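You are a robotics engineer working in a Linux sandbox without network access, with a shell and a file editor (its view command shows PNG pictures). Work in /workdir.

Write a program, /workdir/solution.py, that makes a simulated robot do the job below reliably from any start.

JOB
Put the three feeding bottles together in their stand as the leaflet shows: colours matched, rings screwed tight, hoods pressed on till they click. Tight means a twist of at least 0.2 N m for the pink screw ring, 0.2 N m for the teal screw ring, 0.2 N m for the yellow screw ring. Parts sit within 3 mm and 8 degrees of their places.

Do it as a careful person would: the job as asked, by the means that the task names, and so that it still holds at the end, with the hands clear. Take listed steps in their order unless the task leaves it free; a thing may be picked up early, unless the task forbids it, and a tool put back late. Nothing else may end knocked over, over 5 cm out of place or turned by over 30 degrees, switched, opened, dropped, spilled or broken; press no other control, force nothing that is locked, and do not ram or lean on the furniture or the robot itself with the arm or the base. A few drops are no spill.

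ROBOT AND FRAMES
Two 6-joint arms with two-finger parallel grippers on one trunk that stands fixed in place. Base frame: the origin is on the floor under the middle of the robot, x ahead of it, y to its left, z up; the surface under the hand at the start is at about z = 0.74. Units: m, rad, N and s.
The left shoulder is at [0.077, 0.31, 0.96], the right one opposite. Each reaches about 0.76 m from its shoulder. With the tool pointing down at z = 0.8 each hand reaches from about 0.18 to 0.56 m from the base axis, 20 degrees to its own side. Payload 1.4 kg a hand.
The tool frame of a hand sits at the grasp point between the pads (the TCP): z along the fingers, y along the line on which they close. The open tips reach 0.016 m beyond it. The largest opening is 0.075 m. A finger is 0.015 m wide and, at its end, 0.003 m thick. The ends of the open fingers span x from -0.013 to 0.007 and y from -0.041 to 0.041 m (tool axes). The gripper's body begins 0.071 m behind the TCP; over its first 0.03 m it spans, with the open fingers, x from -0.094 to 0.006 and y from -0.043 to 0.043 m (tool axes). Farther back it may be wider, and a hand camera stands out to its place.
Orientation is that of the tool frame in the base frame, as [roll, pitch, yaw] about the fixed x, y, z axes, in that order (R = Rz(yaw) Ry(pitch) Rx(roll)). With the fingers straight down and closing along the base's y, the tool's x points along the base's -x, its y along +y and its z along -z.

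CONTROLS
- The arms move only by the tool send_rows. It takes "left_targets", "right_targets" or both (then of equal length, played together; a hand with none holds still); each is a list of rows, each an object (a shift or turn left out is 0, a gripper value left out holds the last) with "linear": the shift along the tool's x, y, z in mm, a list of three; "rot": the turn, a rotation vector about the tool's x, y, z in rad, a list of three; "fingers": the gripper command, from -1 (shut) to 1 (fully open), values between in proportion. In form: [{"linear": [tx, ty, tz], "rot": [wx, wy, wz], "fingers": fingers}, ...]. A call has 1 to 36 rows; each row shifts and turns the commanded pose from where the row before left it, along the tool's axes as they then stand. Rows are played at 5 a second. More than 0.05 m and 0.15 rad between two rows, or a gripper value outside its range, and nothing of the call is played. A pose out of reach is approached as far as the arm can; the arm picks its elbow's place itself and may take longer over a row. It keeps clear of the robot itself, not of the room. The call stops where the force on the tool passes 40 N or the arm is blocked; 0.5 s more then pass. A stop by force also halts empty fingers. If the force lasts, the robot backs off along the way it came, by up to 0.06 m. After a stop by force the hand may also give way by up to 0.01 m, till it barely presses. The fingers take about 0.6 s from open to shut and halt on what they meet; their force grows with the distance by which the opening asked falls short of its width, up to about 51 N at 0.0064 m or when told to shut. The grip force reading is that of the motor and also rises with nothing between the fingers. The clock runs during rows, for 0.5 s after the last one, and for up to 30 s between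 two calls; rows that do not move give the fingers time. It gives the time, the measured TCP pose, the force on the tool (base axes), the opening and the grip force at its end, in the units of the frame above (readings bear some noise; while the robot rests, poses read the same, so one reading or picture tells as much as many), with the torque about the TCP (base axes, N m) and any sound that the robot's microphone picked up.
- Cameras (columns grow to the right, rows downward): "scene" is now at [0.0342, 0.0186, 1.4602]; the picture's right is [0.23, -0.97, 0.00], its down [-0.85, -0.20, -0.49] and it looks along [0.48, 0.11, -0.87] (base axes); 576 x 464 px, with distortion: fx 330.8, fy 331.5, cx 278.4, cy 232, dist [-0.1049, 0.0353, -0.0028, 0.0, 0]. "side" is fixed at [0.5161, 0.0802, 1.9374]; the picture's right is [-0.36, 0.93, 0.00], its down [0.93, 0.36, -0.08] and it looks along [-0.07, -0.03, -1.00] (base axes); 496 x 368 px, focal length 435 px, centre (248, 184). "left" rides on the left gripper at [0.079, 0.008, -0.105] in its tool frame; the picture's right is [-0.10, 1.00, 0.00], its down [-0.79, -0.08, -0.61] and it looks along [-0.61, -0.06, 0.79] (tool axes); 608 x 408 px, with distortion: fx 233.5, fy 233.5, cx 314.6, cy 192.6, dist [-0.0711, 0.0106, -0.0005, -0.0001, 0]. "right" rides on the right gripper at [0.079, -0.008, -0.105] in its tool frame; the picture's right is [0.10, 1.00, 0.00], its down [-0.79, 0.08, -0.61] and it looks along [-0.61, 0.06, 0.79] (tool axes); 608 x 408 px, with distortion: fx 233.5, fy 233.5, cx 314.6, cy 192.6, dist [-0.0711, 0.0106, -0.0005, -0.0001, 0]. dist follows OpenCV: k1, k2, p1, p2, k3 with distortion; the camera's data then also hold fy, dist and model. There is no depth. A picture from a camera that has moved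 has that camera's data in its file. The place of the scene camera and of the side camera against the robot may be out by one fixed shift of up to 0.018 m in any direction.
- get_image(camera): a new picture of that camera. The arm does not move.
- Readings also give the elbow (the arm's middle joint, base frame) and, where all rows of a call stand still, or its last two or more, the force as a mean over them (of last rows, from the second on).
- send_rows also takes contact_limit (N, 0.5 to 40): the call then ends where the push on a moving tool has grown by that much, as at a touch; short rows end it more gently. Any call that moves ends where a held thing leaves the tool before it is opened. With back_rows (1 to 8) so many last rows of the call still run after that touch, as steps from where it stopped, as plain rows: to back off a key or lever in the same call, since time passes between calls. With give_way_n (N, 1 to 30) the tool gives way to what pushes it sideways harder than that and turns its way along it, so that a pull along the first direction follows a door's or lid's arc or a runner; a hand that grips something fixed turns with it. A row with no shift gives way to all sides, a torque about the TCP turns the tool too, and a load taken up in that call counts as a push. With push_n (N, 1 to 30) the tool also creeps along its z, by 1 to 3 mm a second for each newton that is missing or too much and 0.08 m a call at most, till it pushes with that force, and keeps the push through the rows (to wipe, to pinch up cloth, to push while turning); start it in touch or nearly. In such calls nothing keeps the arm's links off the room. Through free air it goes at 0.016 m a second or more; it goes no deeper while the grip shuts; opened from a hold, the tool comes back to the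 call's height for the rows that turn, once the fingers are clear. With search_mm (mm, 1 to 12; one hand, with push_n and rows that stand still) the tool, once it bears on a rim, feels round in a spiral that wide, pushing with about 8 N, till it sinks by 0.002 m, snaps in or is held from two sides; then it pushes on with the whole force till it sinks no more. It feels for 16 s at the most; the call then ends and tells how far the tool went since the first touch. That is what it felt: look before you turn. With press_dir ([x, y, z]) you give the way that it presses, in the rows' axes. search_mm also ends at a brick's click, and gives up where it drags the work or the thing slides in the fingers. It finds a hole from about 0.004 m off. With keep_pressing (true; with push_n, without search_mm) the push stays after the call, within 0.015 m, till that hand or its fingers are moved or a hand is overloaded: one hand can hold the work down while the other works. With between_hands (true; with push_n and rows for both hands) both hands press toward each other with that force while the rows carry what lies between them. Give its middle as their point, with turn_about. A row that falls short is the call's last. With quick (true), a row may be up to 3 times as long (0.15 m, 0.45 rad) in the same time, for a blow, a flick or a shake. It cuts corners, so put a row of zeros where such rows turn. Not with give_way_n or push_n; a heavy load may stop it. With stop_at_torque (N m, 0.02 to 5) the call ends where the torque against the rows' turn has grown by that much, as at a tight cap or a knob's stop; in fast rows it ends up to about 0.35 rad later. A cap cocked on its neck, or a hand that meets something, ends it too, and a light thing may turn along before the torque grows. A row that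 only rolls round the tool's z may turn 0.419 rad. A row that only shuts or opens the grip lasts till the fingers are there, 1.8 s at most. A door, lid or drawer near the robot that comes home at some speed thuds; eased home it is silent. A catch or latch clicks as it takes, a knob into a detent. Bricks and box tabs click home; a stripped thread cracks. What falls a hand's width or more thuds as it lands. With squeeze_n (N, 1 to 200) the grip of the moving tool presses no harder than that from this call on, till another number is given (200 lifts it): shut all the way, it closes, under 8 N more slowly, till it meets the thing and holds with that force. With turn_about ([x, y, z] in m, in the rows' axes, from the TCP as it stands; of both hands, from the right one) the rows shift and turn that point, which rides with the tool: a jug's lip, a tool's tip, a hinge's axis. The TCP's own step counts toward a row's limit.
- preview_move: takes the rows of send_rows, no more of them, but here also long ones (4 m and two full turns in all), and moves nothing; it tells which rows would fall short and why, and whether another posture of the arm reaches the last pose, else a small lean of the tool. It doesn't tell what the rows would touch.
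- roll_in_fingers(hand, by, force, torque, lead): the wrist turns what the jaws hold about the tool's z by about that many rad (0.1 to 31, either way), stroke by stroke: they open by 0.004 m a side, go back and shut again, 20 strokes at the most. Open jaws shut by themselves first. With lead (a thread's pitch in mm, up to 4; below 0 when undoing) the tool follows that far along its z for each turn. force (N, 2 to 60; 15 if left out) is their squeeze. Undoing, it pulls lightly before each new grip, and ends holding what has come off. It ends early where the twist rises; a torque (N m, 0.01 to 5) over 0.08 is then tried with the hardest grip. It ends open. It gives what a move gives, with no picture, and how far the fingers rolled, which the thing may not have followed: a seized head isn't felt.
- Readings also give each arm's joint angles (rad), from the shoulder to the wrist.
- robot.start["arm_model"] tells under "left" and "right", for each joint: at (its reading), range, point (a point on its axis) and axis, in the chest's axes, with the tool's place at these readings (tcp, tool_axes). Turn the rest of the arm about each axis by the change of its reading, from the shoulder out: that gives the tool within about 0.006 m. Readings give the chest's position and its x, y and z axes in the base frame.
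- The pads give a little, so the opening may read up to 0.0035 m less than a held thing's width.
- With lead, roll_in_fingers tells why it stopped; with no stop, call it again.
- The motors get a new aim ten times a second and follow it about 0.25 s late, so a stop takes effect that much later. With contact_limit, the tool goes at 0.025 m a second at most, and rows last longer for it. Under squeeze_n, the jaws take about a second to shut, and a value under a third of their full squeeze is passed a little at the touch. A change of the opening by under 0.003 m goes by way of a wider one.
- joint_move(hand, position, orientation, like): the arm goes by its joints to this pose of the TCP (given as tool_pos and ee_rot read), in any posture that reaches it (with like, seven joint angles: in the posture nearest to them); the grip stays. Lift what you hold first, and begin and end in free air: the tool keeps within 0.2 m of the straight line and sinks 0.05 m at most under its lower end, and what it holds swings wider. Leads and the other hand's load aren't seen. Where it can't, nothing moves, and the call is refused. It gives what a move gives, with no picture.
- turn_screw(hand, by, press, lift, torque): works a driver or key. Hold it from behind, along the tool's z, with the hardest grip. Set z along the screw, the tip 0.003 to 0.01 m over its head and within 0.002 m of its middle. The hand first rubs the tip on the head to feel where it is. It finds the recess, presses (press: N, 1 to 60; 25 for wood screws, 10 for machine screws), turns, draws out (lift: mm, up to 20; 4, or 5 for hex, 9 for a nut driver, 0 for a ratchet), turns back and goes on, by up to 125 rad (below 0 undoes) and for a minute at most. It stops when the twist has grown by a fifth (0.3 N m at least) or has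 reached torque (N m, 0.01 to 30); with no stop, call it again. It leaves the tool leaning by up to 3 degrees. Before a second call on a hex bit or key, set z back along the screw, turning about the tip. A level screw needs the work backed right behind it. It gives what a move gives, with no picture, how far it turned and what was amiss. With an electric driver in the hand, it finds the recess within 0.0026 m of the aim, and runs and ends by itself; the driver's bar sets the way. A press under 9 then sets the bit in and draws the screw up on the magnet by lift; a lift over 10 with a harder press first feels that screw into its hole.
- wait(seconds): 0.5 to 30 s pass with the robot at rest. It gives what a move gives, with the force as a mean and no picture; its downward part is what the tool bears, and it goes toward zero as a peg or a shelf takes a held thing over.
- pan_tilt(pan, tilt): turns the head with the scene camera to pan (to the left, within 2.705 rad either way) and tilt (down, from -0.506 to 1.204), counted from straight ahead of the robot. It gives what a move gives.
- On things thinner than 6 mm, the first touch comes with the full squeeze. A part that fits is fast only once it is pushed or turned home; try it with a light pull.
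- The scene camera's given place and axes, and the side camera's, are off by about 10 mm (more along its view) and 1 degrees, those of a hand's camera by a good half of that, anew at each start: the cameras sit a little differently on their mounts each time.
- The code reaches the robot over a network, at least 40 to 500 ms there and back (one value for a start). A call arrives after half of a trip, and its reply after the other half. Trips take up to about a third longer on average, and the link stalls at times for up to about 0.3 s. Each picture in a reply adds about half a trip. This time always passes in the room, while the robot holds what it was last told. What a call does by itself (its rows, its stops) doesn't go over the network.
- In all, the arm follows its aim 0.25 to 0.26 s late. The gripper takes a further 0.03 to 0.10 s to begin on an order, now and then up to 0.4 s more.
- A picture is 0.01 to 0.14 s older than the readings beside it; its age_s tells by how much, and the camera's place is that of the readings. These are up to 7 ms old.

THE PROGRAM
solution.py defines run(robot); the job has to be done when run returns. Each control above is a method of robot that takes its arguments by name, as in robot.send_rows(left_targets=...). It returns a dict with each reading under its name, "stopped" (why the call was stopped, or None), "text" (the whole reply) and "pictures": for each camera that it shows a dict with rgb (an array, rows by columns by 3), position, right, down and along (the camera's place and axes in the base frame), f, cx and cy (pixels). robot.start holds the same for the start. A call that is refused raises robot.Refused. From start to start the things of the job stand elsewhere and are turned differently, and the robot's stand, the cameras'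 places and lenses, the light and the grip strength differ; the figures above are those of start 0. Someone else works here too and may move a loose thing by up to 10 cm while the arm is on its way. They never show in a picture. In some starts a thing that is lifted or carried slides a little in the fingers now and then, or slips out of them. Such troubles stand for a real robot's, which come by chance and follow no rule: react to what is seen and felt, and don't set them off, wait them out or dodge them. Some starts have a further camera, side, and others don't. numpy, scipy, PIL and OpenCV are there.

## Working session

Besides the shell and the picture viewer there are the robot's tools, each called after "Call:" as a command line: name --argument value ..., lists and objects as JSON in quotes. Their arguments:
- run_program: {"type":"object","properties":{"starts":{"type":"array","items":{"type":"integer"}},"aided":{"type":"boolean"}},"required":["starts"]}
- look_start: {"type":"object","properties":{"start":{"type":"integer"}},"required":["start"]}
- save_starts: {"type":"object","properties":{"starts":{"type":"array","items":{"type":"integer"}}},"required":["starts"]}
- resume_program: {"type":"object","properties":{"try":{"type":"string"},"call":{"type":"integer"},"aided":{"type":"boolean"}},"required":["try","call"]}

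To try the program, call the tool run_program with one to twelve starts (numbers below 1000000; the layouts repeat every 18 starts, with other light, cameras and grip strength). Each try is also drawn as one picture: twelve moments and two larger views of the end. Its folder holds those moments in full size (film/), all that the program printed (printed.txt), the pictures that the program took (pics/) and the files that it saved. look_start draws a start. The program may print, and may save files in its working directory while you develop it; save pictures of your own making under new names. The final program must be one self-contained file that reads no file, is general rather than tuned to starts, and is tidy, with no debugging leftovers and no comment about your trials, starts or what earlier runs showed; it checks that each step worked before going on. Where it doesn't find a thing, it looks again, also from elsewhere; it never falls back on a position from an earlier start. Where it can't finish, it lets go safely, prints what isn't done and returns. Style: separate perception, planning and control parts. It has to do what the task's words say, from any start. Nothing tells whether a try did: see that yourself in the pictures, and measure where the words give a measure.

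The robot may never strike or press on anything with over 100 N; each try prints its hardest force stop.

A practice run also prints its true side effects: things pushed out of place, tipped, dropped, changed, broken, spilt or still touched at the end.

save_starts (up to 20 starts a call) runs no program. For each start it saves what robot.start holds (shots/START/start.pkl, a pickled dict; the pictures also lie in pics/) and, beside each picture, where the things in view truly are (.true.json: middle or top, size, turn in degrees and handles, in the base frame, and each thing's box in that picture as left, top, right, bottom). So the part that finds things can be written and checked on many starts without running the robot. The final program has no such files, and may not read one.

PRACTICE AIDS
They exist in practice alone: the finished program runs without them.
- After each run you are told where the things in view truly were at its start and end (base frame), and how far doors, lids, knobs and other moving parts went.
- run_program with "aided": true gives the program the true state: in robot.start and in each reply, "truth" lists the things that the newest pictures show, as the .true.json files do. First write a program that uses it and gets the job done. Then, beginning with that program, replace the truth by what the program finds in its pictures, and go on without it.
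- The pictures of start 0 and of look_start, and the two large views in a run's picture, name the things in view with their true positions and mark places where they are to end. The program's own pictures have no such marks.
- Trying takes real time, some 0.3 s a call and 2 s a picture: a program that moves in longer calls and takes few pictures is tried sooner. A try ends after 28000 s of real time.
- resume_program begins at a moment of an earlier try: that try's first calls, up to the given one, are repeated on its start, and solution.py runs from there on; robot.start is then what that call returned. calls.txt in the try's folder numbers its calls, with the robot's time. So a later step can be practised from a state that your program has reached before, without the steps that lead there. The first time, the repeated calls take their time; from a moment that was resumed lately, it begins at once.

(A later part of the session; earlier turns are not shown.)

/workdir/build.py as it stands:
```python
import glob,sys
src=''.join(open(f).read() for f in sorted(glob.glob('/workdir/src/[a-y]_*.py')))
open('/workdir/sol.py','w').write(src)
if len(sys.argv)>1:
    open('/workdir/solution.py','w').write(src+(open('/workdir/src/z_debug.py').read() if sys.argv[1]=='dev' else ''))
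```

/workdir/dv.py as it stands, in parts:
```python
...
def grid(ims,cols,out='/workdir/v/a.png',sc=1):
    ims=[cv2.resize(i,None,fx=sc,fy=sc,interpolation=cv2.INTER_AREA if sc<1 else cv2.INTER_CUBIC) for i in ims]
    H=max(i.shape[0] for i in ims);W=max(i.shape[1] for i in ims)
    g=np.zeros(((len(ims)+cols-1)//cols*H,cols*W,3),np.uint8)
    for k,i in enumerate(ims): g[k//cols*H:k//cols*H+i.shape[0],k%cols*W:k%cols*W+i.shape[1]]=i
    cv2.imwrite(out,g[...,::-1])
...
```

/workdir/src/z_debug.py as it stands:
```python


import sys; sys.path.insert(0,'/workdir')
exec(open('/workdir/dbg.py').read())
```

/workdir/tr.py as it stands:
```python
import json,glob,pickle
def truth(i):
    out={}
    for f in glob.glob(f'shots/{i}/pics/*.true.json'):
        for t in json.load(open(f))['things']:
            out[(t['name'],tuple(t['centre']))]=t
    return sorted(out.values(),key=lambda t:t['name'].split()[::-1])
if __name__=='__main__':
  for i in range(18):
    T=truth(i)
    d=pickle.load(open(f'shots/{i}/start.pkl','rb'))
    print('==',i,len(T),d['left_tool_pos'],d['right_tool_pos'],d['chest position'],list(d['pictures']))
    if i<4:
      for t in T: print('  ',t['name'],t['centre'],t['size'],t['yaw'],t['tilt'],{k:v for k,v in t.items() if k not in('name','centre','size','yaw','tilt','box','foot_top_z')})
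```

```bash
cd /workdir && cat src/e_job.py
```

```text
# ======================================================================================
# The job
# ======================================================================================

PARKED = {"left": np.array([0.5, -0.6, 0.1, 0.9, 0, 0]), "right": np.array([0, -0.6, 0.1, 0.9, 0, 0])}
# heights over a part's resting place: clear of all, about to touch, as far as the fingers take it, and still good
Entry = namedtuple("Entry", "clear touch aim good")
ENTRIES = {kind: Entry(*np.array(heights) * MM) for kind, heights in {
    "bottle": (36, 26, -3, 5), "collar": (45, 27, 2, 14), "straw": (84, 30, 14, 24),
    "teat": (26, 14, -1, 5), "ring": (60, 17, -3, 4), "hood": (48, 6, -2, 3)}.items()}


class Job:
    TRIES = 8

    def __init__(self, robot):
        self.world = World()
        self.link = Link(robot, self.world)
        self.planner = Planner(self.world)
        self.arms = {hand: Arm(self.link, hand) for hand in HANDS}
        self.bottles = {part.colour: part for part in self.world.parts if part.kind == "bottle"}
        self.done = set()
        self.turned = dict.fromkeys(COLOURS, 0.0)
        self.failed_grasps = []
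        self.anything_fell = False

    # ---- moving

    def go(self, arm, joints):
        other = self.arms[HANDS[arm.hand == "left"]]
        if joints is not PARKED[arm.hand]:
            self.park(other)
        if not np.isfinite(joints).all():
            raise Trouble(f"out of the {arm.hand} arm's reach")
        arm.travel(self.planner.path(arm.hand, joints, arm.gap, arm.load))

    def park(self, arm):
        if norm(arm.tool.joints - PARKED[arm.hand]) > 0.2:
            self.go(arm, PARKED[arm.hand])

    # ---- looking

    def look(self, camera, review=()):
        """Take a picture and bring the world up to date; gives the things seen."""
        picture = self.link.picture(camera)
        return self.world.track(picture) | self.world.discover(picture, self.anything_fell, review)

    def look_at(self, arm, thing, near=None, used=()):
        points = carry(thing.pose, thing.shape.points)
        points = points[points[:, 2] > points[:, 2].max() - 0.05]
        self.go(arm, self.planner.view(arm.hand, points[:: len(points) // 15], arm.gap, arm.load, near,
                                       [thing] + self.world.parts_at(thing.pose), 0.17 + 0.03 * len(used), used))

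    def inspect(self, arm, thing, near=None):
        """Look at a thing from close by, and from elsewhere if it is not seen; tells whether it was."""
        used = []
        for _ in range(3):
            self.look_at(arm, thing, near, used)
            before = thing.pose
            if thing in self.look(arm.hand, [thing]):
                if norm(thing.position - before[:3, 3]) < 0.012:
                    return True
            used.append(self.world.cameras[arm.hand].position)
        return False

    def overview(self):
        """Look at the whole table with the head's camera."""
        for arm in self.arms.values():
            self.park(arm)
        return self.look("scene")

    def sweep(self, arm, spots, until=lambda: False):
        """Look down at spots of the table from high up."""
        for spot in spots:
            if until():
                break
            points = spot + revolve([(0.05, 0.03), (0.11, 0.03)], np.arange(8) * np.pi / 4)
            self.go(arm, self.planner.view(arm.hand, points, arm.gap, subject=self.world.things, distance=0.33))
            self.look(arm.hand, [part for part in self.world.parts if part.kind in ("straw", "collar")])

    def tour(self, until=lambda: False):
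        """Look at every region of the table with the hands' cameras."""
        table, half = self.world.table
        for hand, side in (("right", -1), ("left", 1)):
            spots = np.array([(-0.7, 0.05), (-0.2, 0.05), (-0.1, 0.4), (-0.1, 0.7), (-0.65, 0.75), (-0.65, 0.45)])
            self.sweep(self.arms[hand], carry(table, np.c_[spots * half * (1, side), np.zeros(len(spots))]), until)

    def survey(self):
        """Raise the arms out of the way, learn how the cameras sit, and find everything."""
        world = self.world
        for arm in self.arms.values():
            arm.synchronise()
            arm.travel(densify(np.array([arm.tool.joints, PARKED[arm.hand]]), 0.025))
        self.link.call("pan_tilt", pan=0.2, tilt=1.0)
        scene = self.link.picture("scene")
        world.find_table(scene)
        world.find_leaflet(scene)
        world.discover(scene)
        for arm, opening in product(self.arms.values(), (0.038, 0.056, 0.075)):
            arm.open(opening)
            world.measure(self.link.picture(arm.hand), world.grippers[arm.hand])
        self.tour()
        world.find_table(scene)
        world.find_leaflet(scene)

    def find(self, things):
        """Look everywhere for things that are lost."""
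        def all_found():
            return not any(thing.lost for thing in things)

        self.anything_fell = True
        self.overview()
        self.tour(all_found)

    # ---- taking and setting down

    def seat_of(self, kind, colour):
        """Where a part comes to rest when it is put on, before it is screwed or pressed home."""
        if kind == "bottle":
            return self.world.well(colour)
        height = {"ring": RING_ON_THREAD, "hood": HOOD_ON_RING}.get(kind, SEATS[kind])
        return shift(self.bottles[colour].position + height * Z) @ spin(Z, yaw_of(self.world.stand.pose))

    def route(self, part, colour):
        return Route(self.planner, part, self.seat_of(part.kind, colour))

    def pick(self, part, colour):
        """Take a part with whichever hand serves best; gives that arm."""
        pick = self.route(part, colour).best_pick(self.failed_grasps)
        for _ in range(3):
            arm = self.arms[pick.hand or min(HANDS, key=lambda hand: norm(part.position - ARM_BASE[hand]))]
            part.loosen(part.spread((2, 2, 1), 1))
            if not self.inspect(arm, part, None if pick.hand is None else part.pose @ pick.grasp):
                part.misses += 2
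                raise Trouble(f"the {part} is not where it was")
            pick = self.route(part, colour).best_pick(self.failed_grasps, arm.hand)
            if pick.hand == arm.hand:
                break
        else:
            raise Trouble(f"no way to take the {part}")
        arm.open(pick.site.opening * MM)
        before = part.pose
        hover = np.clip(carry(before, part.shape.points)[:, 2].max() - (before @ pick.grasp)[2, 3] + 0.022, 0.025, 0.055)
        self.go(arm, arm.tool.solve(backed_off(before @ pick.grasp, hover)))
        self.look(arm.hand)
        if norm(part.position - before[:3, 3]) > 5 * MM:
            raise Trouble(f"the {part} has moved")
        self.close_on(arm, part, pick)
        arm.glide(backed_off(arm.tool.pose, 0.03), learn=False)
        self.look(arm.hand)
        return arm

    def close_on(self, arm, part, pick):
        target, site = part.pose @ pick.grasp, pick.site
        arm.settle(backed_off(target, 0.016), site.contact, tries=2)
        arm.settle(target, site.contact, tries=3)
        arm.grip(SQUEEZE[part.kind])
        if abs(arm.gap / MM + 1 - site.width) > max(5, 0.2 * site.width):
            self.failed_grasps.append(target)
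            arm.open(site.opening * MM)
            arm.glide(backed_off(target, 0.04), learn=False)
            part.loosen(part.spread((6, 6, 2), 6))
            raise Trouble(f"the fingers did not close well on the {part}")
        part.place(arm.tool, site.squared(inv(arm.tool.pose) @ part.pose), (1, 0.4, 1), 3, site.contact)
        arm.load, arm.site = part, site

    def hover(self, arm, goal, height):
        """Carry the load to a height over its goal, and look at how it lies in the fingers."""
        self.go(arm, arm.tool.solve(shift(height * Z) @ goal @ inv(arm.load.local)))
        self.look(arm.hand)

    @staticmethod
    def carrying(arm, goal, height=0.0):
        """The tool pose that holds the load at a height over a goal."""
        return shift(height * Z) @ goal @ inv(arm.load.local)

    def let_go(self, arm):
        arm.open(arm.site.opening * MM)
        arm.glide(backed_off(arm.tool.pose, 0.03), speed=6 * MM, learn=False)

    def set_down(self, arm, goal):
        """Put the load on the table."""
        part = arm.load
        self.hover(arm, goal, 0.03)
        arm.settle(self.carrying(arm, goal, 6 * MM), tries=2)
        arm.glide(self.carrying(arm, goal, -1 * MM), speed=2 * MM, learn=False)
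        part.place(None, shift((part.position - goal[:3, 3]) * (1, 1, 0)) @ goal, (4, 4, 1), 4)
        self.let_go(arm)

    # ---- putting parts on

    def lower(self, arm, goal):
        """Lower the load straight into its seat, circling a little if it catches."""
        part, entry = arm.load, ENTRIES[arm.load.kind]
        arm.settle(self.carrying(arm, goal, entry.touch), carry(part.local, part.shape.points[:, 2].min() * Z)[0])
        arm.glide(self.carrying(arm, goal, entry.aim), speed=2.5 * MM, learn=False)
        if part.position[2] - goal[2, 3] > entry.good:
            height = part.position[2] - goal[2, 3] - 4 * MM
            circle = shift(revolve([(3 * MM, 0)], np.arange(9) * np.pi / 4)) @ self.carrying(arm, goal, height)
            arm.glide(*circle, self.carrying(arm, goal, entry.aim), speed=2.5 * MM, learn=False)

    def slip_over(self, arm, goal):
        """Hook one side of a collar over the neck, draw it in against the neck, then level and lower it."""
        entry, underside = ENTRIES["collar"], 20 * MM * Z
        side = np.sign((goal[:3, 1] @ arm.tool.pose[:3, 2]) or 1)

        def hooked(degrees, aside, height):
            tipped = about(underside, spin(X, -side * degrees * DEG))
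            return self.carrying(arm, goal @ shift(side * aside * MM * Y) @ tipped, entry.touch + height * MM)

        arm.settle(hooked(14, 4, 9), arm.site.contact)
        arm.glide(hooked(14, 4, 0), hooked(14, -2, 0), hooked(0, -1, -5), self.carrying(arm, goal, entry.aim),
                  speed=2.5 * MM, learn=False)

    def put_on(self, arm, colour, goal):
        """Take the load into its seat, and feel by its height whether it got there."""
        part, entry = arm.load, ENTRIES[arm.load.kind]
        turn = inv(self.seat_of(part.kind, colour)) @ goal
        self.hover(arm, goal, entry.clear)
        moved, goal = goal[:3, 3], self.seat_of(part.kind, colour) @ turn
        if norm(goal[:3, 3] - moved) > 8 * MM:
            raise Trouble("the stand has moved")
        (self.slip_over if part.kind == "collar" else self.lower)(arm, goal)
        if part.position[2] - goal[2, 3] > entry.good:
            arm.glide(self.carrying(arm, goal, entry.clear), learn=False)
            self.doubt_stand(colour)
            raise Trouble(f"the {part} did not go down into its seat")
        if part.kind == "hood":
            self.press_home(arm, goal)
        parent = self.world.stand if part.kind == "bottle" else self.bottles[colour]
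        sunk = shift((SEATS["hood"] - HOOD_ON_RING) * (part.kind == "hood") * Z)
        part.place(parent, inv(parent.pose) @ sunk @ goal, 0.6, (0.3, 0.3, 6))
        self.doubt_stand(colour)
        self.let_go(arm)

    def doubt_stand(self, colour):
        """Work on a bottle may shift it in its well, and the stand on the table."""
        stand, bottle = self.world.stand, self.bottles[colour]
        stand.loosen(stand.spread((0.7, 0.7, 0), (0, 0, 0.3)))
        if bottle.parent is stand:
            bottle.loosen(bottle.spread((0.6, 0.6, 0), 0))

    def press_home(self, arm, goal):
        """Press a hood down, harder and harder, till it clicks."""
        pose, arm.heard, force = self.carrying(arm, goal, -3 * MM), "", 0
        limit = press_limit(arm.tool.joints[None])[0]
        for wanted in np.minimum((6, 9, 12, 16), limit):
            arm.push([pose] * 4, np.linspace(force, wanted, 4)[:, None] * -Z, goal[:3, 3])
            force = wanted
            if "snap" in arm.heard or "click" in arm.heard:
                break
        arm.push([pose] * 4, np.linspace(force, 0, 4)[:, None] * -Z, goal[:3, 3])
        if "snap" not in arm.heard and "click" not in arm.heard:
            arm.glide(self.carrying(arm, goal, ENTRIES["hood"].clear), learn=False)
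            raise Trouble(f"the {arm.load} did not click")

    def check_seated(self, arm, part, colour):
        """Look whether a part that was let go sits straight and fully down."""
        seat, used = part.pose, []
        for _ in range(2):
            self.look_at(arm, part, arm.tool.pose, used)
            picture = self.link.picture(arm.hand)
            if part in self.world.track(picture):
                return
            used.append(picture.camera.position)
        print("not seen seated", part)

    # ---- screwing

    def grip_to_turn(self, part, angle, press):
        """Grip a ring or hood where it can best be turned; gives the arm, its pose and the stroke."""
        strokes = [self.planner.stroke(hand, part, abs(angle), press) for hand in HANDS]
        stroke = max(strokes, key=lambda stroke: stroke.merit - 0.3 * norm(self.arms[stroke.hand].tool.position - part.position))
        if stroke.start is None:
            raise Trouble(f"no way to turn the {part}")
        arm, site = self.arms[stroke.hand], SITES[part.kind][0]
        start = spin(Z, -stroke.angle * (angle < 0)) @ stroke.start
        arm.open(STROKE_OPENING)
        self.go(arm, arm.tool.solve(shift(part.position + 0.03 * Z) @ start))
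        self.look(arm.hand)
        pose = shift(part.position) @ start
        arm.settle(pose, site.contact)
        arm.grip(200)
        if abs(arm.gap / MM + 1 - site.width) > 3:
            arm.open(STROKE_OPENING)
            raise Trouble(f"the fingers did not close well on the {part}")
        return arm, pose, stroke

    def twist(self, part, angle, press):
        """One stroke of up to an angle, clockwise if positive; gives the angle turned and whether the twist grew tight.

        The bottle is loose in its well. It is pressed down to keep it from turning along, and
        where the arm cannot press hard it is also leant against the wall of the well.
        """
        arm, pose, stroke = self.grip_to_turn(part, angle, press)
        centre, floor = part.position, part.position * (1, 1, 0) + (TABLE + 6 * MM) * Z
        leaning = press > 5 and stroke.press < 0.9 * press
        way = (self.world.stand.pose @ spin(Z, (135 if part.colour == "pink" else 45) * DEG))[:3, 0] * leaning
        force = 2.2 * way - stroke.press * Z

        def held(turn, lean):
            sunk = THREAD_PITCH * turn / (2 * np.pi) * (press > 5)
            leant = about(floor + 0.0264 * way, spin(np.cross(Z, way), 6.5 * DEG * lean))
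            return leant @ shift(-sunk * Z) @ about(centre, spin(Z, -turn)) @ pose

        shares = np.linspace(0, 1, 6)
        phases = [(lean, -3 * lean * Z) for lean in shares if leaning] + [(1, force * share) for share in shares[1:]]
        stopped = arm.push([held(0, lean) for lean, _ in phases], [push for _, push in phases], centre)
        if not stopped:
            turns = np.linspace(0, np.sign(angle) * stroke.angle, 2 + int(stroke.angle / (6 * DEG)))
            stopped = arm.push([held(turn, 1) for turn in turns], [force] * len(turns), centre, stop_at_torque=TIGHT)
        turned = np.sign(angle) * (wrap(-np.sign(angle) * yaw_of(arm.tool.pose @ inv(held(0, 1))) - 2.5) + 2.5)
        arm.push([held(turned, lean) for lean, _ in phases[::-1]] + [held(turned, 0)],
                 [push * (not stopped) for _, push in phases[::-1]] + [0 * Z], centre)
        arm.open(STROKE_OPENING)
        arm.glide(backed_off(arm.tool.pose, 0.022), speed=6 * MM, learn=False)
        self.doubt_stand(part.colour)
        return turned, "torque" in (stopped or "")

    def handle_turn(self, colour, doubt):
        """Look how far a bottle's handles stand turned, anticlockwise, from the line of the stand."""
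        collar = self.world.part("collar", colour)
        arm = min(self.arms.values(), key=lambda arm: norm(arm.tool.position - collar.position))
        collar.loosen(collar.spread(0, (0, 0, doubt)))
        used = []
        for _ in range(3):
            picture = self.link.picture(arm.hand)
            self.world.track(picture, leave_out=[collar])
            if self.world.find_turn(picture, collar):
                break
            used.append(picture.camera.position)
            self.look_at(arm, collar, arm.tool.pose, used[1:])
        return wrap(yaw_of(collar.pose) - yaw_of(self.world.stand.pose), np.pi)

    def screw(self, ring):
        """Turn a ring down its thread until the twist is high, or until it takes the held-down bottle along."""
        colour, handles = ring.colour, self.handle_turn(ring.colour, 2)
        for _ in range(30):
            left = THREAD_TURN - self.turned[colour]
            last = left < 50 * DEG
            turned, tight = self.twist(ring, *((max(left + 8 * DEG, 20 * DEG), 27) if last else (left - 35 * DEG, 16)))
            before, handles = handles, self.handle_turn(colour, 10)
            along = wrap(before - handles - 75 * DEG, np.pi) + 75 * DEG
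            self.turned[colour] += turned - along
            sunk = THREAD_PITCH * min(self.turned[colour], THREAD_TURN) / (2 * np.pi)
            ring.place(ring.parent, shift((RING_ON_THREAD - sunk) * Z), 0.3, 0)
            if last and (tight or along > 5 * DEG):
                return
        raise Trouble(f"the {ring} does not get tight")

    def align_handles(self, grip):
        """Turn a whole bottle, by its tight ring or its hood, until the handles are in line."""
        for _ in range(5):
            off = self.handle_turn(grip.colour, 5)
            if abs(off) < 3.5 * DEG:
                return
            self.twist(grip, off, 1)
        raise Trouble(f"the {grip.colour} handles are not in line")

    # ---- the steps

    def assemble(self, part, colour):
        """Do one step on one bottle, from whatever state it is in."""
        arm = next((arm for arm in self.arms.values() if arm.load is part), None)
        for _ in range(4):
            if part.rides_on(self.world.stand):
                break
            arm = arm if arm and arm.load else self.pick(part, colour)
            goal, final = self.route(part, colour).best_goal(arm.hand, arm.site)
            if final:
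                self.aim(arm, colour, goal)
                goal, final = self.route(part, colour).best_goal(arm.hand, arm.site)
            if final:
                self.put_on(arm, colour, goal)
                self.check_seated(arm, part, colour)
            else:
                self.set_down(arm, goal)
        if not part.rides_on(self.world.stand):
            raise Trouble(f"the {part} is still on the table")
        if part.kind == "ring":
            self.screw(part)
            self.align_handles(part)
        self.done.add((part.kind, colour))

    def aim(self, arm, colour, goal):
        """Look at the seat past the load, from close to where the arm will work."""
        bottle, stand, used = self.bottles[colour], self.world.stand, []
        near = self.carrying(arm, goal, ENTRIES[arm.load.kind].clear)
        for _ in range(3):
            before = self.world.well(colour)[:3, 3]
            points = before + revolve([(0.03, -0.039 if arm.load is bottle else 0.055)], np.arange(12) * np.pi / 6)
            self.go(arm, self.planner.view(arm.hand, points, arm.gap, arm.load, near, self.world.parts_at(shift(before)),
                                           0.17 + 0.03 * len(used), used))
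            seen = self.look(arm.hand)
            if (stand in seen or bottle in seen - {arm.load}) and norm(self.world.well(colour)[:3, 3] - before) < 0.012:
                return
            used.append(self.world.cameras[arm.hand].position)
        stand.misses += 2
        raise Trouble("the stand is not where it was")

    def next_task(self, kind, colours, tries):
        """The part and the bottle to go on with; like parts are shared out so that they travel least."""
        for colour in colours:
            for part in self.world.parts_at(self.world.well(colour)):
                if part.kind == kind:
                    return part, colour
        parts = [part for part in self.world.parts if part.kind == kind and part.known and not part.rides_on(self.world.stand)]
        held = [part for part in parts if part.parent is not None]
        pairs = [(part, colour) for part in held or parts for colour in colours if part.colour == colour or part.colour not in COLOURS]
        if not pairs:
            raise Trouble(f"no {kind} is to be seen")
        if held or len(pairs) == 1:
            return min(pairs, key=lambda pair: norm(pair[0].position - self.world.well(pair[1])[:3, 3]))
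        costs = {pair: min(self.route(*pair).best_pick(self.failed_grasps).cost, 99) for pair in pairs}
        count = min(len(parts), len(colours))
        plans = [list(zip(some, order)) for some in permutations(parts, count) for order in permutations(colours, count)]
        plan = min(plans, key=lambda plan: sum(costs.get(pair, 999) for pair in plan))
        return min(plan, key=lambda pair: costs.get(pair, 999) + 10 * tries[pair[1]])

    def do_step(self, kind):
        """Do one step of the leaflet on all three bottles; tells whether that worked."""
        tries = dict.fromkeys(COLOURS, 0)
        while colours := [colour for colour in COLOURS if (kind, colour) not in self.done and tries[colour] < self.TRIES]:
            colour = colours[0]
            try:
                needed = [thing for thing in self.world.things if thing.kind in (kind, "stand") and thing.parent is None]
                if any(thing.misses > 1 or not thing.known for thing in needed):
                    self.find(needed)
                part, colour = self.next_task(kind, colours, tries)
                self.assemble(part, colour)
            except Trouble as trouble:
                print(f"{colour} bottle, {kind}: {trouble}")
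                tries[colour] += 1
        return all((kind, colour) in self.done for colour in COLOURS)

    def work(self):
        self.survey()
        for kind in STEPS:
            if not self.do_step(kind):
                break

    def finish(self):
        """Put down whatever is still held, take the hands away, and say what is left undone."""
        for arm in self.arms.values():
            self.park(arm)
        left = [f"{kind} of the {colour} bottle" for kind in STEPS for colour in COLOURS if (kind, colour) not in self.done]
        print("Not done: " + ", ".join(left) if left else "All three bottles are put together.")


def run(robot):
    job = Job(robot)
    try:
        job.work()
    except Trouble as trouble:
        print(trouble)
    job.finish()
```

```bash
cd /workdir && python3 build.py dev && rm -f STOP
```

```text
(no output)
```

Call:
run_program --starts '[5,14]' --aided true

```text
start 5: the program ran to its end; ended at 147 s after 72 calls; force stops 0; side effects: yellow feeder is still touched; picture: runs/033_start5/film.png
truly, at the start (base frame, m): white bottle stand middle [0.455, 0.225, 0.754], turned -90.0 degrees; pink feeding bottle middle [0.491, 0.521, 0.806], turned -84.0 degrees; pink handle collar middle [0.551, 0.202, 0.767], turned 99.0 degrees; vent straw middle [0.331, 0.031, 0.758], turned 152.0 degrees; teat middle [0.39, -0.125, 0.764], turned 125.0 degrees; teal feeding bottle middle [0.549, 0.368, 0.802], turned 166.0 degrees; teal handle collar middle [0.446, 0.723, 0.769], turned 125.0 degrees; vent straw middle [0.508, -0.068, 0.76], turned 32.0 degrees; teat middle [0.531, -0.283, 0.76], turned 89.0 degrees; yellow feeding bottle middle [0.399, 0.512, 0.806], turned -84.0 degrees;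 yellow handle collar middle [0.326, 0.334, 0.767], turned 49.0 degrees; vent straw middle [0.406, -0.225, 0.757], turned 105.0 degrees; teat middle [0.367, -0.351, 0.76], turned 153.0 degrees; pink screw ring middle [0.312, -0.211, 0.754], turned -90.0 degrees; pink teat hood middle [0.546, 0.093, 0.766], turned -96.0 degrees; teal screw ring middle [0.312, -0.035, 0.754], turned -90.0 degrees
truly, at the end (base frame, m): white bottle stand middle [0.454, 0.225, 0.754], turned -90.0 degrees; pink feeding bottle middle [0.491, 0.521, 0.806], turned -84.0 degrees; pink handle collar middle [0.551, 0.202, 0.767], turned 99.0 degrees; vent straw middle [0.331, 0.031, 0.758], turned 152.0 degrees; teat middle [0.39, -0.125, 0.764], turned 125.0 degrees; teal feeding bottle middle [0.549, 0.368, 0.802], turned 166.0 degrees; teal handle collar middle [0.446, 0.723, 0.769], turned 125.0 degrees; vent straw middle [0.508, -0.068, 0.76], turned 32.0 degrees; teat middle [0.531, -0.283, 0.76], turned 89.0 degrees; yellow feeding bottle middle [0.282, 0.429, 1.202], turned -91.0 degrees; yellow handle collar middle [0.326, 0.334, 0.767], turned 49.0 degrees; vent straw middle [0.406, -0.225, 0.757], turned 105.0 degrees; teat middle [0.367, -0.351, 0.76], turned 153.0 degrees; pink screw ring middle [0.312, -0.211, 0.754], turned -90.0 degrees; pink teat hood middle [0.546, 0.093, 0.766], turned -96.0 degrees; teal screw ring middle [0.312, -0.035, 0.754], turned -90.0 degrees

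start 14: the program ran to its end; ended at 220 s after 103 calls; force stops 0; side effects: yellow feeder is still touched; picture: runs/033_start14/film.png
truly, at the start (base frame, m): white bottle stand middle [0.455, 0.125, 0.754], turned -90.0 degrees; pink feeding bottle middle [0.644, 0.374, 0.802], turned 0.0 degrees; pink handle collar middle [0.522, 0.507, 0.775], turned -90.0 degrees; vent straw middle [0.336, -0.011, 0.753], turned -149.0 degrees; teat middle [0.554, -0.017, 0.76], turned 16.0 degrees; teal feeding bottle middle [0.522, 0.39, 0.806], turned -90.0 degrees; teal handle collar middle [0.325, 0.181, 0.767], turned -43.0 degrees; vent straw middle [0.641, -0.27, 0.753], turned -147.0 degrees; teat middle [0.392, -0.223, 0.764], turned -90.0 degrees; yellow feeding bottle middle [0.353, 0.448, 0.806], turned 101.0 degrees; yellow handle collar middle [0.272, 0.419, 0.767], turned 95.0 degrees; vent straw middle [0.529, -0.387, 0.753], turned -61.0 degrees; teat middle [0.697, -0.321, 0.76], turned -131.0 degrees; pink screw ring middle [0.428, -0.398, 0.75], turned -156.0 degrees; pink teat hood middle [0.643, -0.171, 0.766], turned 26.0 degrees; teal screw ring middle [0.257, -0.05, 0.75], turned 91.0 degrees
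truly, at the end (base frame, m): white bottle stand middle [0.455, 0.125, 0.754], turned -90.0 degrees; pink feeding bottle middle [0.644, 0.374, 0.802], turned 0.0 degrees; pink handle collar middle [0.522, 0.507, 0.775], turned -90.0 degrees; vent straw middle [0.336, -0.011, 0.753], turned -149.0 degrees; teat middle [0.554, -0.017, 0.76], turned 16.0 degrees; teal feeding bottle middle [0.459, 0.125, 0.808], turned -126.0 degrees; teal handle collar middle [0.325, 0.181, 0.767], turned -43.0 degrees; vent straw middle [0.641, -0.27, 0.753], turned -147.0 degrees; teat middle [0.392, -0.223, 0.764], turned -90.0 degrees; yellow feeding bottle middle [0.306, 0.431, 1.205], turned 108.0 degrees; yellow handle collar middle [0.272, 0.419, 0.767], turned 95.0 degrees; vent straw middle [0.529, -0.387, 0.753], turned -61.0 degrees; teat middle [0.697, -0.321, 0.76], turned -131.0 degrees; pink screw ring middle [0.428, -0.398, 0.75], turned -156.0 degrees; pink teat hood middle [0.643, -0.171, 0.766], turned 26.0 degrees; teal screw ring middle [0.257, -0.05, 0.75], turned 91.0 degrees
```

```bash
cd /workdir && cut -c1-260 runs/033_start14/log.txt
```

```text
6 t11 c9   found 20
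20 t36 c10   look right 9 d [ 7.5 -7.8 -9. ] bad
22 t40 c11   look right 10 d [-0.6 -0.1  1.7] bad
24 t46 c14   look right 6 d [ 0.2  0.5 -0.5] bad
26 t52 c16   look right 4 d [ 0.   0.5 -0.1] bad
26 t52 c17   found blue straw [ 529.4 -392.9  752.7] y-55 t78 true [ 529 -387  753] y-61 t76
28 t56 c17   look right 7 d [0.3 0.1 0.4] bad
30 t60 c18   look right 8 d [-0.3 -0.3 -0.2] bad blue_straw(1.0 0.55 0.4 0)
33 t70 c20   look left 16 d [ 1.3 -4.9 -6.8] bad
35 t74 c21   look left 12 d [0.5 2.7 0.3] bad
37 t78 c22   look left 9 d [ 0.6 -0.   1.3] bad blue_straw(0.7 0.30 0.8 0)
39 t84 c24   look left 4 d [-0.2 -0.6 -0.8] bad
41 t88 c25   look left 1 d [-0.3 -0.6 -0.5] bad
43 t93 c26   look left 10 d [ 0.3 -0.3  0.4] bad
43 t93 c29 SURVEY missing ['blue straw']
43 t93 c30 TASK teal bottle [519.8 390.  805.8] y0 t0 true [522 390 806] y-90 t0 -> teal
45 t102 c30   look left 5 d [0.4 0.2 0.4] bad
47 t105 c31   look left 6 d [-0.9 -0.2 -0.3] bad
47 t105 c31  pick left teal bottle [521.8 391.4 806.2] y0 t3 true [522 390 806] y-90 t0 site 0 cost -2.0 tilt 9 incl 0 [ 12.  51. -23.  55.   1.  -3.]
49 t109 c31   settle 2 [-0.8 -0.5  0.2] F [-1.2  0.   0.6] 
50 t111 c31   settle 1 [0.3 0.2 0.9] F [-0.8 -0.1  0.7] 
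51 t114 c31   grip 0.0549 [ 0.2 -0.4  0.5]
52 t116 c31   glide [-1.3 -0.3 -4.4] F [-0.5  0.2 -0.2] teal bottle [520.3 390.6 831.8] y15 t3 true [521 390 831] y-90 t0 gap 0.0549
53 t116 c31   look left 5 d [ 0.3  0.4 -0. ] bad HELD [-0.1 -0.6 27.3] [ -2.7   1.  -57.2]
55 t121 c32   look left 10 d [-0.5 -0.5 -0. ] bad HELD [-0.3 -0.6 27.2] [ -2.7   0.9 -57.2]
55 t121 c32  put [456.9 124.5 807.4] tilt 2 white stand [451.9 124.5 739.4] y-90 t0 true [455 125 754] y-90 t0
57 t124 c33   look left 10 d [-0.   0.2 -0.1] bad HELD [ 0.1 -0.8 27.2] [ -3.2   1.1 -57.2]
61 t129 c33   settle 4 [ 0.9 -1.1 -0.5] F [ 1.2  0.3 -1.1] teal bottle [458.  123.5 832.8] y-22 t0 true [457 127 833] y-127 t6
62 t132 c33   glide [10.8 -5.3 17. ] F [ 0.3 -1.2  6.7] teal bottle [469.3 118.4 821.4] y-22 t3 true [465 122 825] y-125 t14 gap 0.0548
63 t137 c33   glide [14.2 -7.3 14.9] F [ 2.5 -0.8  7.4] teal bottle [473.  116.3 819.4] y-22 t4 true [468 121 823] y-124 t17 gap 0.0546
64 t140 c33   glide [ 0.1 -0.5 -2. ] F [ 1.9 -0.3 -0.9] teal bottle [457.2 123.8 841.3] y-22 t0 true [451 128 844] y-124 t21 gap 0.0546
64 t140 c33 PRINT teal bottle, bottle: the teal bottle did not go down into its seat
64 t140 c33 TASK teal bottle [457.2 123.8 841.3] y-22 t0 true [451 128 844] y-124 t21 -> teal
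66 t142 c33   look left 8 d [ 0.  -0.1 -0.1] bad teal_bottle(1.0 0.50 0.9 2) HELD [ 0.1 -0.8 27.2] [ -3.3   1.1 -57.2]
66 t142 c34  put [457.2 124.2 807.3] tilt 3 white stand [452.1 124.2 739.3] y-90 t0 true [455 125 754] y-90 t0
68 t145 c34   look left 8 d [ 0.1 -0.2  0.4] bad HELD [ 9.3 -0.8 24.2] [-23.5   1.2 -52.2]
72 t152 c34   settle 4 [-0.5  0.1 -0.6] F [-0.8  0.5 -0.8] teal bottle [456.8 124.3 832.7] y-22 t0 true [459 125 833] y-125 t1
73 t156 c34   glide [ 0.1 -0.2  3.2] F [-0.8  0.4  4.4] teal bottle [457.3 124.  807.5] y-22 t0 true [460 125 808] y-125 t1 gap 0.0546
75 t159 c34  put done teal bottle [457.2 124.2 807.3] y-22 t0 true [459 125 808] y-126 t0
77 t162 c34   look left 10 d [-0.1 -0.   0.1] bad
77 t162 c35 TASK yellow bottle [350.8 448.3 805.5] y0 t0 true [353 448 806] y101 t0 -> yellow
79 t167 c36   look left 5 d [-0.9 -0.1 -0.5] bad
81 t170 c36   look left 6 d [-0.   0.  -0.1] bad
81 t170 c36  pick left yellow bottle [350.7 448.1 805.6] y0 t0 true [353 448 806] y101 t0 site 0 cost -2.0 tilt 12 incl 0 [28. 19. 29. 31.  1. -2.]
83 t175 c36   settle 2 [-0.1 -0.6 -0.5] F [-0.9 -0.6 -0.6] 
84 t176 c36   settle 1 [-0.2  0.   0. ] F [ 0.4  0.9 -0.2] 
85 t179 c36   grip 0.0552 [ 0.3 -0.   0.2]
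86 t182 c36   glide [0.6 0.4 0.6] F [ 0.2 -0.3 -1. ] yellow bottle [351.4 448.5 836.2] y28 t0 true [354 448 837] y101 t0 gap 0.0552
87 t182 c37   look left 5 d [ 0.3 -0.1  0.2] bad HELD [ 1.  -0.3 25.4] [ -7.8   0.  -56.8]
89 t187 c38   look left 5 d [-1.2  0.6 -0.6] bad yellow_bottle(1.0 0.35 0.7 6) yellow_hood(0.9 0.35 0.7 0) blue_straw(0.8 0.40 0.3 0) HELD [ 1.  -0.3 25.4] [ -7.8   0.  -56.8]
89 t187 c38  put [457.5  -0.7 807.3] tilt 7 white stand [452.5 124.3 739.3] y-90 t0 true [455 125 754] y-90 t0
91 t191 c39   look left 10 d [-0.2 -0.1 -0.2] bad HELD [-1.7 -0.7 25. ] [ -3.8   0.8 -57.2]
91 t191 c39 PRINT yellow bottle, bottle: out of the left arm's reach
91 t191 c39 TASK yellow bottle [458.8  -2.6 842.5] y-37 t4 true [457   2 842] y35 t5 -> yellow
93 t196 c39   look left 8 d [-0.9 -0.3 -0.5] bad blue_straw(0.9 0.28 0.8 1) HELD [-1.3 -0.8 25.3] [ -5.    0.8 -57.1]
93 t196 c40   found blue straw [ 632.8 -268.8  754.2] y-171 t74 true [ 641 -270  753] y-147 t76
93 t196 c40  put [457.8  -0.9 807.3] tilt 5 white stand [452.7 124.  739.2] y-90 t0 true [455 125 754] y-90 t0
95 t200 c40   look left 9 d [-0.3  0.3 -0.8] bad HELD [-2.  -1.  25.3] [ -3.9   1.2 -57.2]
99 t205 c40   settle 4 [-0.6  0.4 -0.8] F [-2.3  1.9 -2. ] yellow bottle [457.4  -0.7 832.5] y-105 t0 true [463   6 834] y-33 t8
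100 t208 c40   glide [-1.1 -0.6 20.1] F [-0.9 -0.4  7.9] yellow bottle [457.1  -1.6 824.3] y-104 t1 true [462   5 829] y-33 t9 gap 0.0552
101 t212 c40   glide [-1.2 -1.9 21.1] F [ 0.1 -1.5  5.8] yellow bottle [456.9  -3.1 825.4] y-104 t1 true [461   2 828] y-32 t8 gap 0.0552
102 t214 c40   glide [ 0.2 -2.5 -0.6] F [-3.   1.3 -1. ] yellow bottle [458.1  -3.7 842.7] y-105 t0 true [463   2 845] y-33 t8 gap 0.0552
102 t214 c40 PRINT yellow bottle, bottle: the yellow bottle did not go down into its seat
102 t214 c40 PRINT pink bottle, bottle: no bottle is to be seen
102 t214 c40 PRINT pink bottle, bottle: no bottle is to be seen
103 t220 c41 PRINT Not done: bottle of the pink bottle, bottle of the yellow bottle, collar of the pink bottle, collar of the teal bottle, collar of the yellow bottle, straw of the pink bottle, straw of the teal bottle, straw of the yellow bottle, teat of the 
103 t220 c41 END
```

```bash
cd /workdir && sed -n '/SURVEY/,$p' runs/033_start5/log.txt | cut -c1-260
```

```text
43 t83 c30 SURVEY missing []
43 t83 c31 TASK yellow bottle [399.3 514.9 805.6] y0 t0 true [399 512 806] y-84 t0 -> yellow
45 t90 c32   look left 6 d [-0.   0.5 -0.3] bad
47 t93 c33   look left 7 d [-0.3  0.4 -0.3] bad
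47 t93 c33  pick left yellow bottle [399.4 514.8 805.6] y0 t0 true [399 512 806] y-84 t0 site 0 cost -2.0 tilt 6 incl 0 [31. 40. -4. 49.  0.  1.]
48 t96 c33   settle 1 [ 0.9 -0.   1.1] F [-0.8 -0.3  0.4] 
49 t98 c33   settle 1 [ 0.6  0.4 -0.8] F [-1.7 -0.7  0.6] 
50 t100 c33   grip 0.0554 [-0.  -0.3 -0. ]
51 t102 c33   glide [-0.3 -0.3 -3. ] F [-0.3 -0.1 -0.6] yellow bottle [398.9 514.3 832.6] y28 t0 true [399 512 833] y-84 t1 gap 0.0554
52 t102 c33   look left 6 d [0.2 0.3 0.1] bad HELD [-0.3 -0.5 24.6] [ -3.8   0.7 -57.2]
54 t109 c34   look left 12 d [ 0.3 -1.  -0.2] bad HELD [-1.1  0.2 24.5] [ -3.1  -0.8 -57.2]
54 t109 c34  put [456.9 101.6 807.4] tilt 3 white stand [453.1 226.6 739.4] y-90 t0 true [455 225 754] y-90 t0
56 t112 c35   look left 12 d [0.7 0.8 0.2] bad HELD [-3.  -0.5 24.1] [  0.3   0.6 -57.3]
57 t114 c35   settle 1 [ 0.7 -0.2  0.7] F [-2.9  1.8 -1. ] yellow bottle [457.5 101.2 834. ] y-30 t0 true [458 101 834] y-143 t6
58 t117 c35   glide [12.7 -7.2 15.2] F [ 3.2 -1.2  7.3] yellow bottle [470.9  93.6 819.8] y-30 t4 true [467  95 823] y-144 t16 gap 0.0554
59 t121 c35   glide [10.6 -7.3 16.3] F [ 4.1 -1.4  5.1] yellow bottle [468.7  93.5 820.9] y-30 t3 true [465  95 823] y-144 t17 gap 0.0554
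60 t123 c35   glide [ 0.7 -1.1 -1.7] F [-3.6  1.1  1. ] yellow bottle [457.6 100.5 841.7] y-30 t0 true [454 102 844] y-144 t20 gap 0.0554
60 t123 c35 PRINT yellow bottle, bottle: the yellow bottle did not go down into its seat
60 t123 c35 TASK yellow bottle [457.6 100.5 841.7] y-30 t0 true [454 102 844] y-144 t20 -> yellow
62 t125 c35   look left 11 d [ 1.1 -0.9  0.5] bad HELD [-1.4 -0.9 29.5] [ -8.2   1.  -56.7]
62 t125 c36  put [455.5 101.9 807.3] tilt 8 white stand [452.  226.9 739.4] y-90 t0 true [454 225 754] y-90 t0
64 t128 c36   look left 12 d [-0.1 -0.2  0. ] bad HELD [-0.7 -0.7 29.4] [-10.3   0.3 -56.4]
68 t132 c36   settle 4 [-0.9 -0.1 -0.8] F [ 0.   0.5 -0.3] yellow bottle [454.6 101.8 832.5] y-30 t0 true [451 104 838] y-144 t10
69 t135 c36   glide [11.  -7.  13.8] F [ 1.9 -2.1  4.2] yellow bottle [467.9  94.1 818.5] y-30 t3 true [461  98 826] y-146 t21 gap 0.0554
70 t140 c36   glide [15.3 -9.3  9.8] F [ 1.4 -0.7  4.3] yellow bottle [472.6  91.6 814.7] y-30 t4 true [464  96 824] y-147 t33 gap 0.0547
71 t143 c36   glide [ 1.3 -1.2  0.2] F [ 0.1  0.1 -1.2] yellow bottle [456.9 100.7 843.6] y-30 t0 true [448 106 854] y-147 t37 gap 0.0547
71 t143 c36 PRINT yellow bottle, bottle: the yellow bottle did not go down into its seat
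71 t143 c36 PRINT pink bottle, bottle: no bottle is to be seen
71 t143 c36 PRINT pink bottle, bottle: no bottle is to be seen
71 t143 c36 PRINT teal bottle, bottle: no bottle is to be seen
71 t143 c36 PRINT teal bottle, bottle: no bottle is to be seen
72 t147 c36 PRINT Not done: bottle of the pink bottle, bottle of the teal bottle, bottle of the yellow bottle, collar of the pink bottle, collar of the teal bottle, collar of the yellow bottle, straw of the pink bottle, straw of the teal bottle, straw of the y
72 t147 c36 END
```

```bash
cd /workdir && cat dv.py ed.py | head -90; ls runs/033_start14/ runs/033_start14/pics | head -60
```

```text
import pickle,glob,cv2,numpy as np
from tr import truth
np.set_printoptions(precision=4,suppress=True,linewidth=170)
def replies(run):
    d=glob.glob(f'/workdir/runs/{run}')[0];L=pickle.load(open(d+'/log.pkl','rb'));last=L[0][2];out=[]
    F=sorted(f for f in glob.glob(d+'/pics/*.png') if '/000_' not in f);k=0
    for n,a,o in L[1:]:
        if 'left_tool_pos' in o: last=o
        for c,p in o['pictures'].items():
            if 'rgb' not in p: assert c in F[k];p['rgb']=cv2.imread(F[k])[...,::-1].copy();k+=1
            out.append((c,p,last,o.get('truth')))
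    return out
def grid(ims,cols,out='/workdir/v/a.png',sc=1):
    ims=[cv2.resize(i,None,fx=sc,fy=sc,interpolation=cv2.INTER_AREA if sc<1 else cv2.INTER_CUBIC) for i in ims]
    H=max(i.shape[0] for i in ims);W=max(i.shape[1] for i in ims)
    g=np.zeros(((len(ims)+cols-1)//cols*H,cols*W,3),np.uint8)
    for k,i in enumerate(ims): g[k//cols*H:k//cols*H+i.shape[0],k%cols*W:k%cols*W+i.shape[1]]=i
    cv2.imwrite(out,g[...,::-1])
def overlay(S,W,pic,seen=None,sc=2,grip=True):
    im=cv2.resize(pic.rgb,None,fx=sc,fy=sc,interpolation=cv2.INTER_CUBIC);tc=np.linalg.inv(pic.camera.pose)
    for t in W.things+(list(W.grippers.values()) if grip else []):
        if not t.known: continue
        P=S.sketch(pic,t.shape,t.colour,tc@t.pose)
        for c in {p.colour for p in P}:
            m=np.zeros(im.shape[:2],np.uint8)
            for p in P:
                if p.colour==c: cv2.fillConvexPoly(m,(((p.pixels+.5)*sc-.5)*16).astype(np.int32),1,shift=4)
            im[(m-cv2.erode(m,cv2.getStructuringElement(cv2.MORPH_CROSS,(3,3))))>0]=(0,0,255) if seen is None or t in seen else (255,0,0)
    return im
def classes(pic):
    C=dict(pink=(255,0,150),teal=(0,220,120),yellow=(255,230,0),blue=(0,60,255),white=(255,255,255),grey=(90,90,90),wood=(70,30,0))
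    return np.clip(sum(pic.classes[k][...,None]*np.float32(v) for k,v in C.items())-pic.classes['dark'][...,None]*np.float32([60,60,0]),0,255).astype(np.uint8)
def showfit(S,fit,size=(130,100),sc=3):
    pic=fit.picture;u=pic.to_pixels((fit.start@S.small_move(fit.delta))[:3,3]);o=u-(np.array(size)-1)/2
    im=cv2.resize(cv2.getRectSubPix(pic.rgb,size,tuple(map(float,u))),None,fx=sc,fy=sc,interpolation=cv2.INTER_CUBIC)
    for c,P,px,n in fit._outline():
        e=fit._edges(c,px,n,np.ones(len(px))*1.5)
        for p,d,k in zip(px,n,e):
            cv2.circle(im,tuple((((p-o+.5)*sc-.5)).round().astype(int).tolist()),1,(0,0,255) if np.isnan(k) else (0,160,0) if abs(k)<1 else (255,0,0),-1)
            if abs(k)>=1: cv2.circle(im,tuple((((p+k*d-o+.5)*sc-.5)).round().astype(int).tolist()),1,(0,0,0),-1)
    cv2.putText(im,'%.2f %.2f %.2f %.0f'%(fit.in_view,fit.support,fit.fill,fit.surprise),(2,12),0,.42,(0,0,0),3);cv2.putText(im,'%.2f %.2f %.2f %.0f'%(fit.in_view,fit.support,fit.fill,fit.surprise),(2,12),0,.42,(255,255,255),1)
    return im
def sub(f,*pairs):
    f='/workdir/src/'+f if '/' not in f else f
    s=open(f).read()
    for a,b in zip(pairs[::2],pairs[1::2]):
        assert s.count(a)==1,(s.count(a),a)
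        s=s.replace(a,b)
    open(f,'w').write(s)
def between(f,a,b,new):
    f='/workdir/src/'+f
    s=open(f).read();assert s.count(a)==1,(s.count(a),a);i=s.index(a);j=s.index(b,i+1) if b else len(s)
    open(f,'w').write(s[:i]+new+s[j:])
runs/033_start14/:
calls.txt
film
film.png
log.txt
ov
pics
printed.txt
solution.py
st

runs/033_start14/pics:
000_left.json
000_left.png
000_right.json
000_right.png
000_scene.json
000_scene.png
000_side.json
000_side.png
007_scene.json
007_scene.png
010_left.json
010_left.png
012_left.json
012_left.png
014_left.json
014_left.png
017_right.json
017_right.png
019_right.json
019_right.png
021_right.json
021_right.png
024_right.json
024_right.png
026_right.json
026_right.png
029_right.json
029_right.png
032_right.json
032_right.png
034_right.json
034_right.png
037_right.json
037_right.png
041_left.json
041_left.png
044_left.json
044_left.png
046_left.json
046_left.png
049_left.json
049_left.png
051_left.json
051_left.png
054_left.json
054_left.png
058_left.json
058_left.png
```

```bash
cd /workdir && cat > sh.py <<'EOF'
import sys,glob,cv2
from dv import grid
# sh.py run cols scale [crop=x0,y0,x1,y1] calls...
run,cols,sc=sys.argv[1],int(sys.argv[2]),float(sys.argv[3]);a=sys.argv[4:];c=(0,0,9999,9999)
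if ',' in a[0]: c=tuple(map(int,a.pop(0).split(',')))
d=glob.glob('/workdir/runs/'+run.replace('_','_start'))[0]
grid([cv2.imread(f'{d}/ov/{n}.jpg')[c[1]:c[3],c[0]:c[2],::-1] for n in a],cols,sc=sc)
EOF
python3 sh.py 033_14 2 1 45 47 53 57
```

```text
(no output)
```

View /workdir/v/a.png

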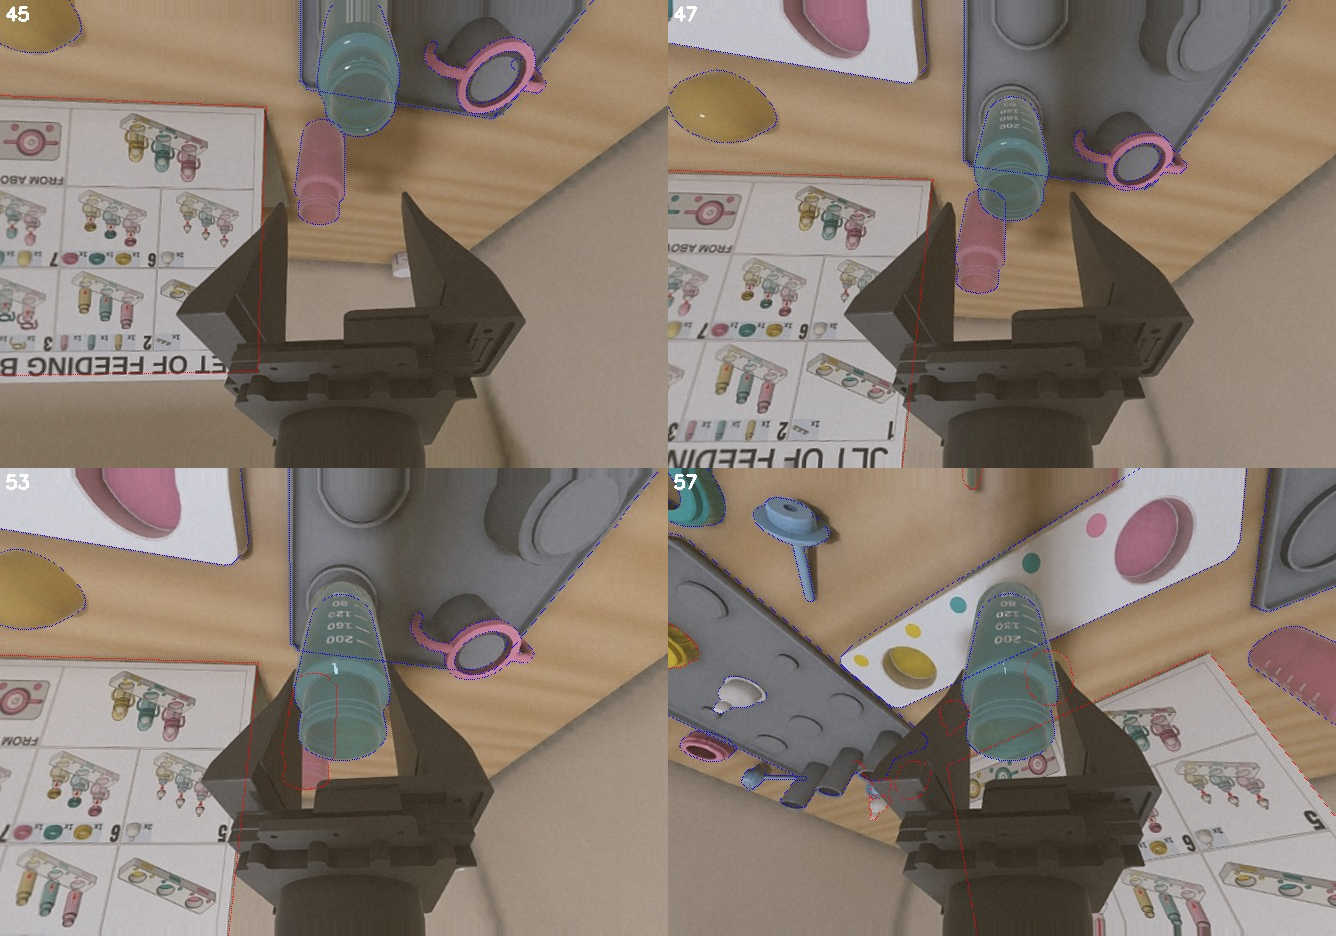

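```bash
cd /workdir && python3 sh.py 033_14 4 2.2 270,80,420,300 47 53 55 57 87 89 91 95; head -20 runs/033_start14/calls.txt | cut -c1-150
```

```text
1 1.0 s joint_move
2 4.7 s send_rows
3 5.6 s joint_move
4 9.2 s send_rows
5 10.6 s pan_tilt
6 10.9 s get_image
7 20.5 s send_rows
8 20.8 s get_image
9 22.6 s send_rows
10 22.9 s get_image
11 24.6 s send_rows
12 24.9 s get_image
13 26.7 s send_rows
14 26.9 s get_image
15 28.9 s send_rows
16 29.1 s get_image
17 31.0 s send_rows
18 31.3 s get_image
19 35.6 s send_rows
20 35.9 s get_image
```

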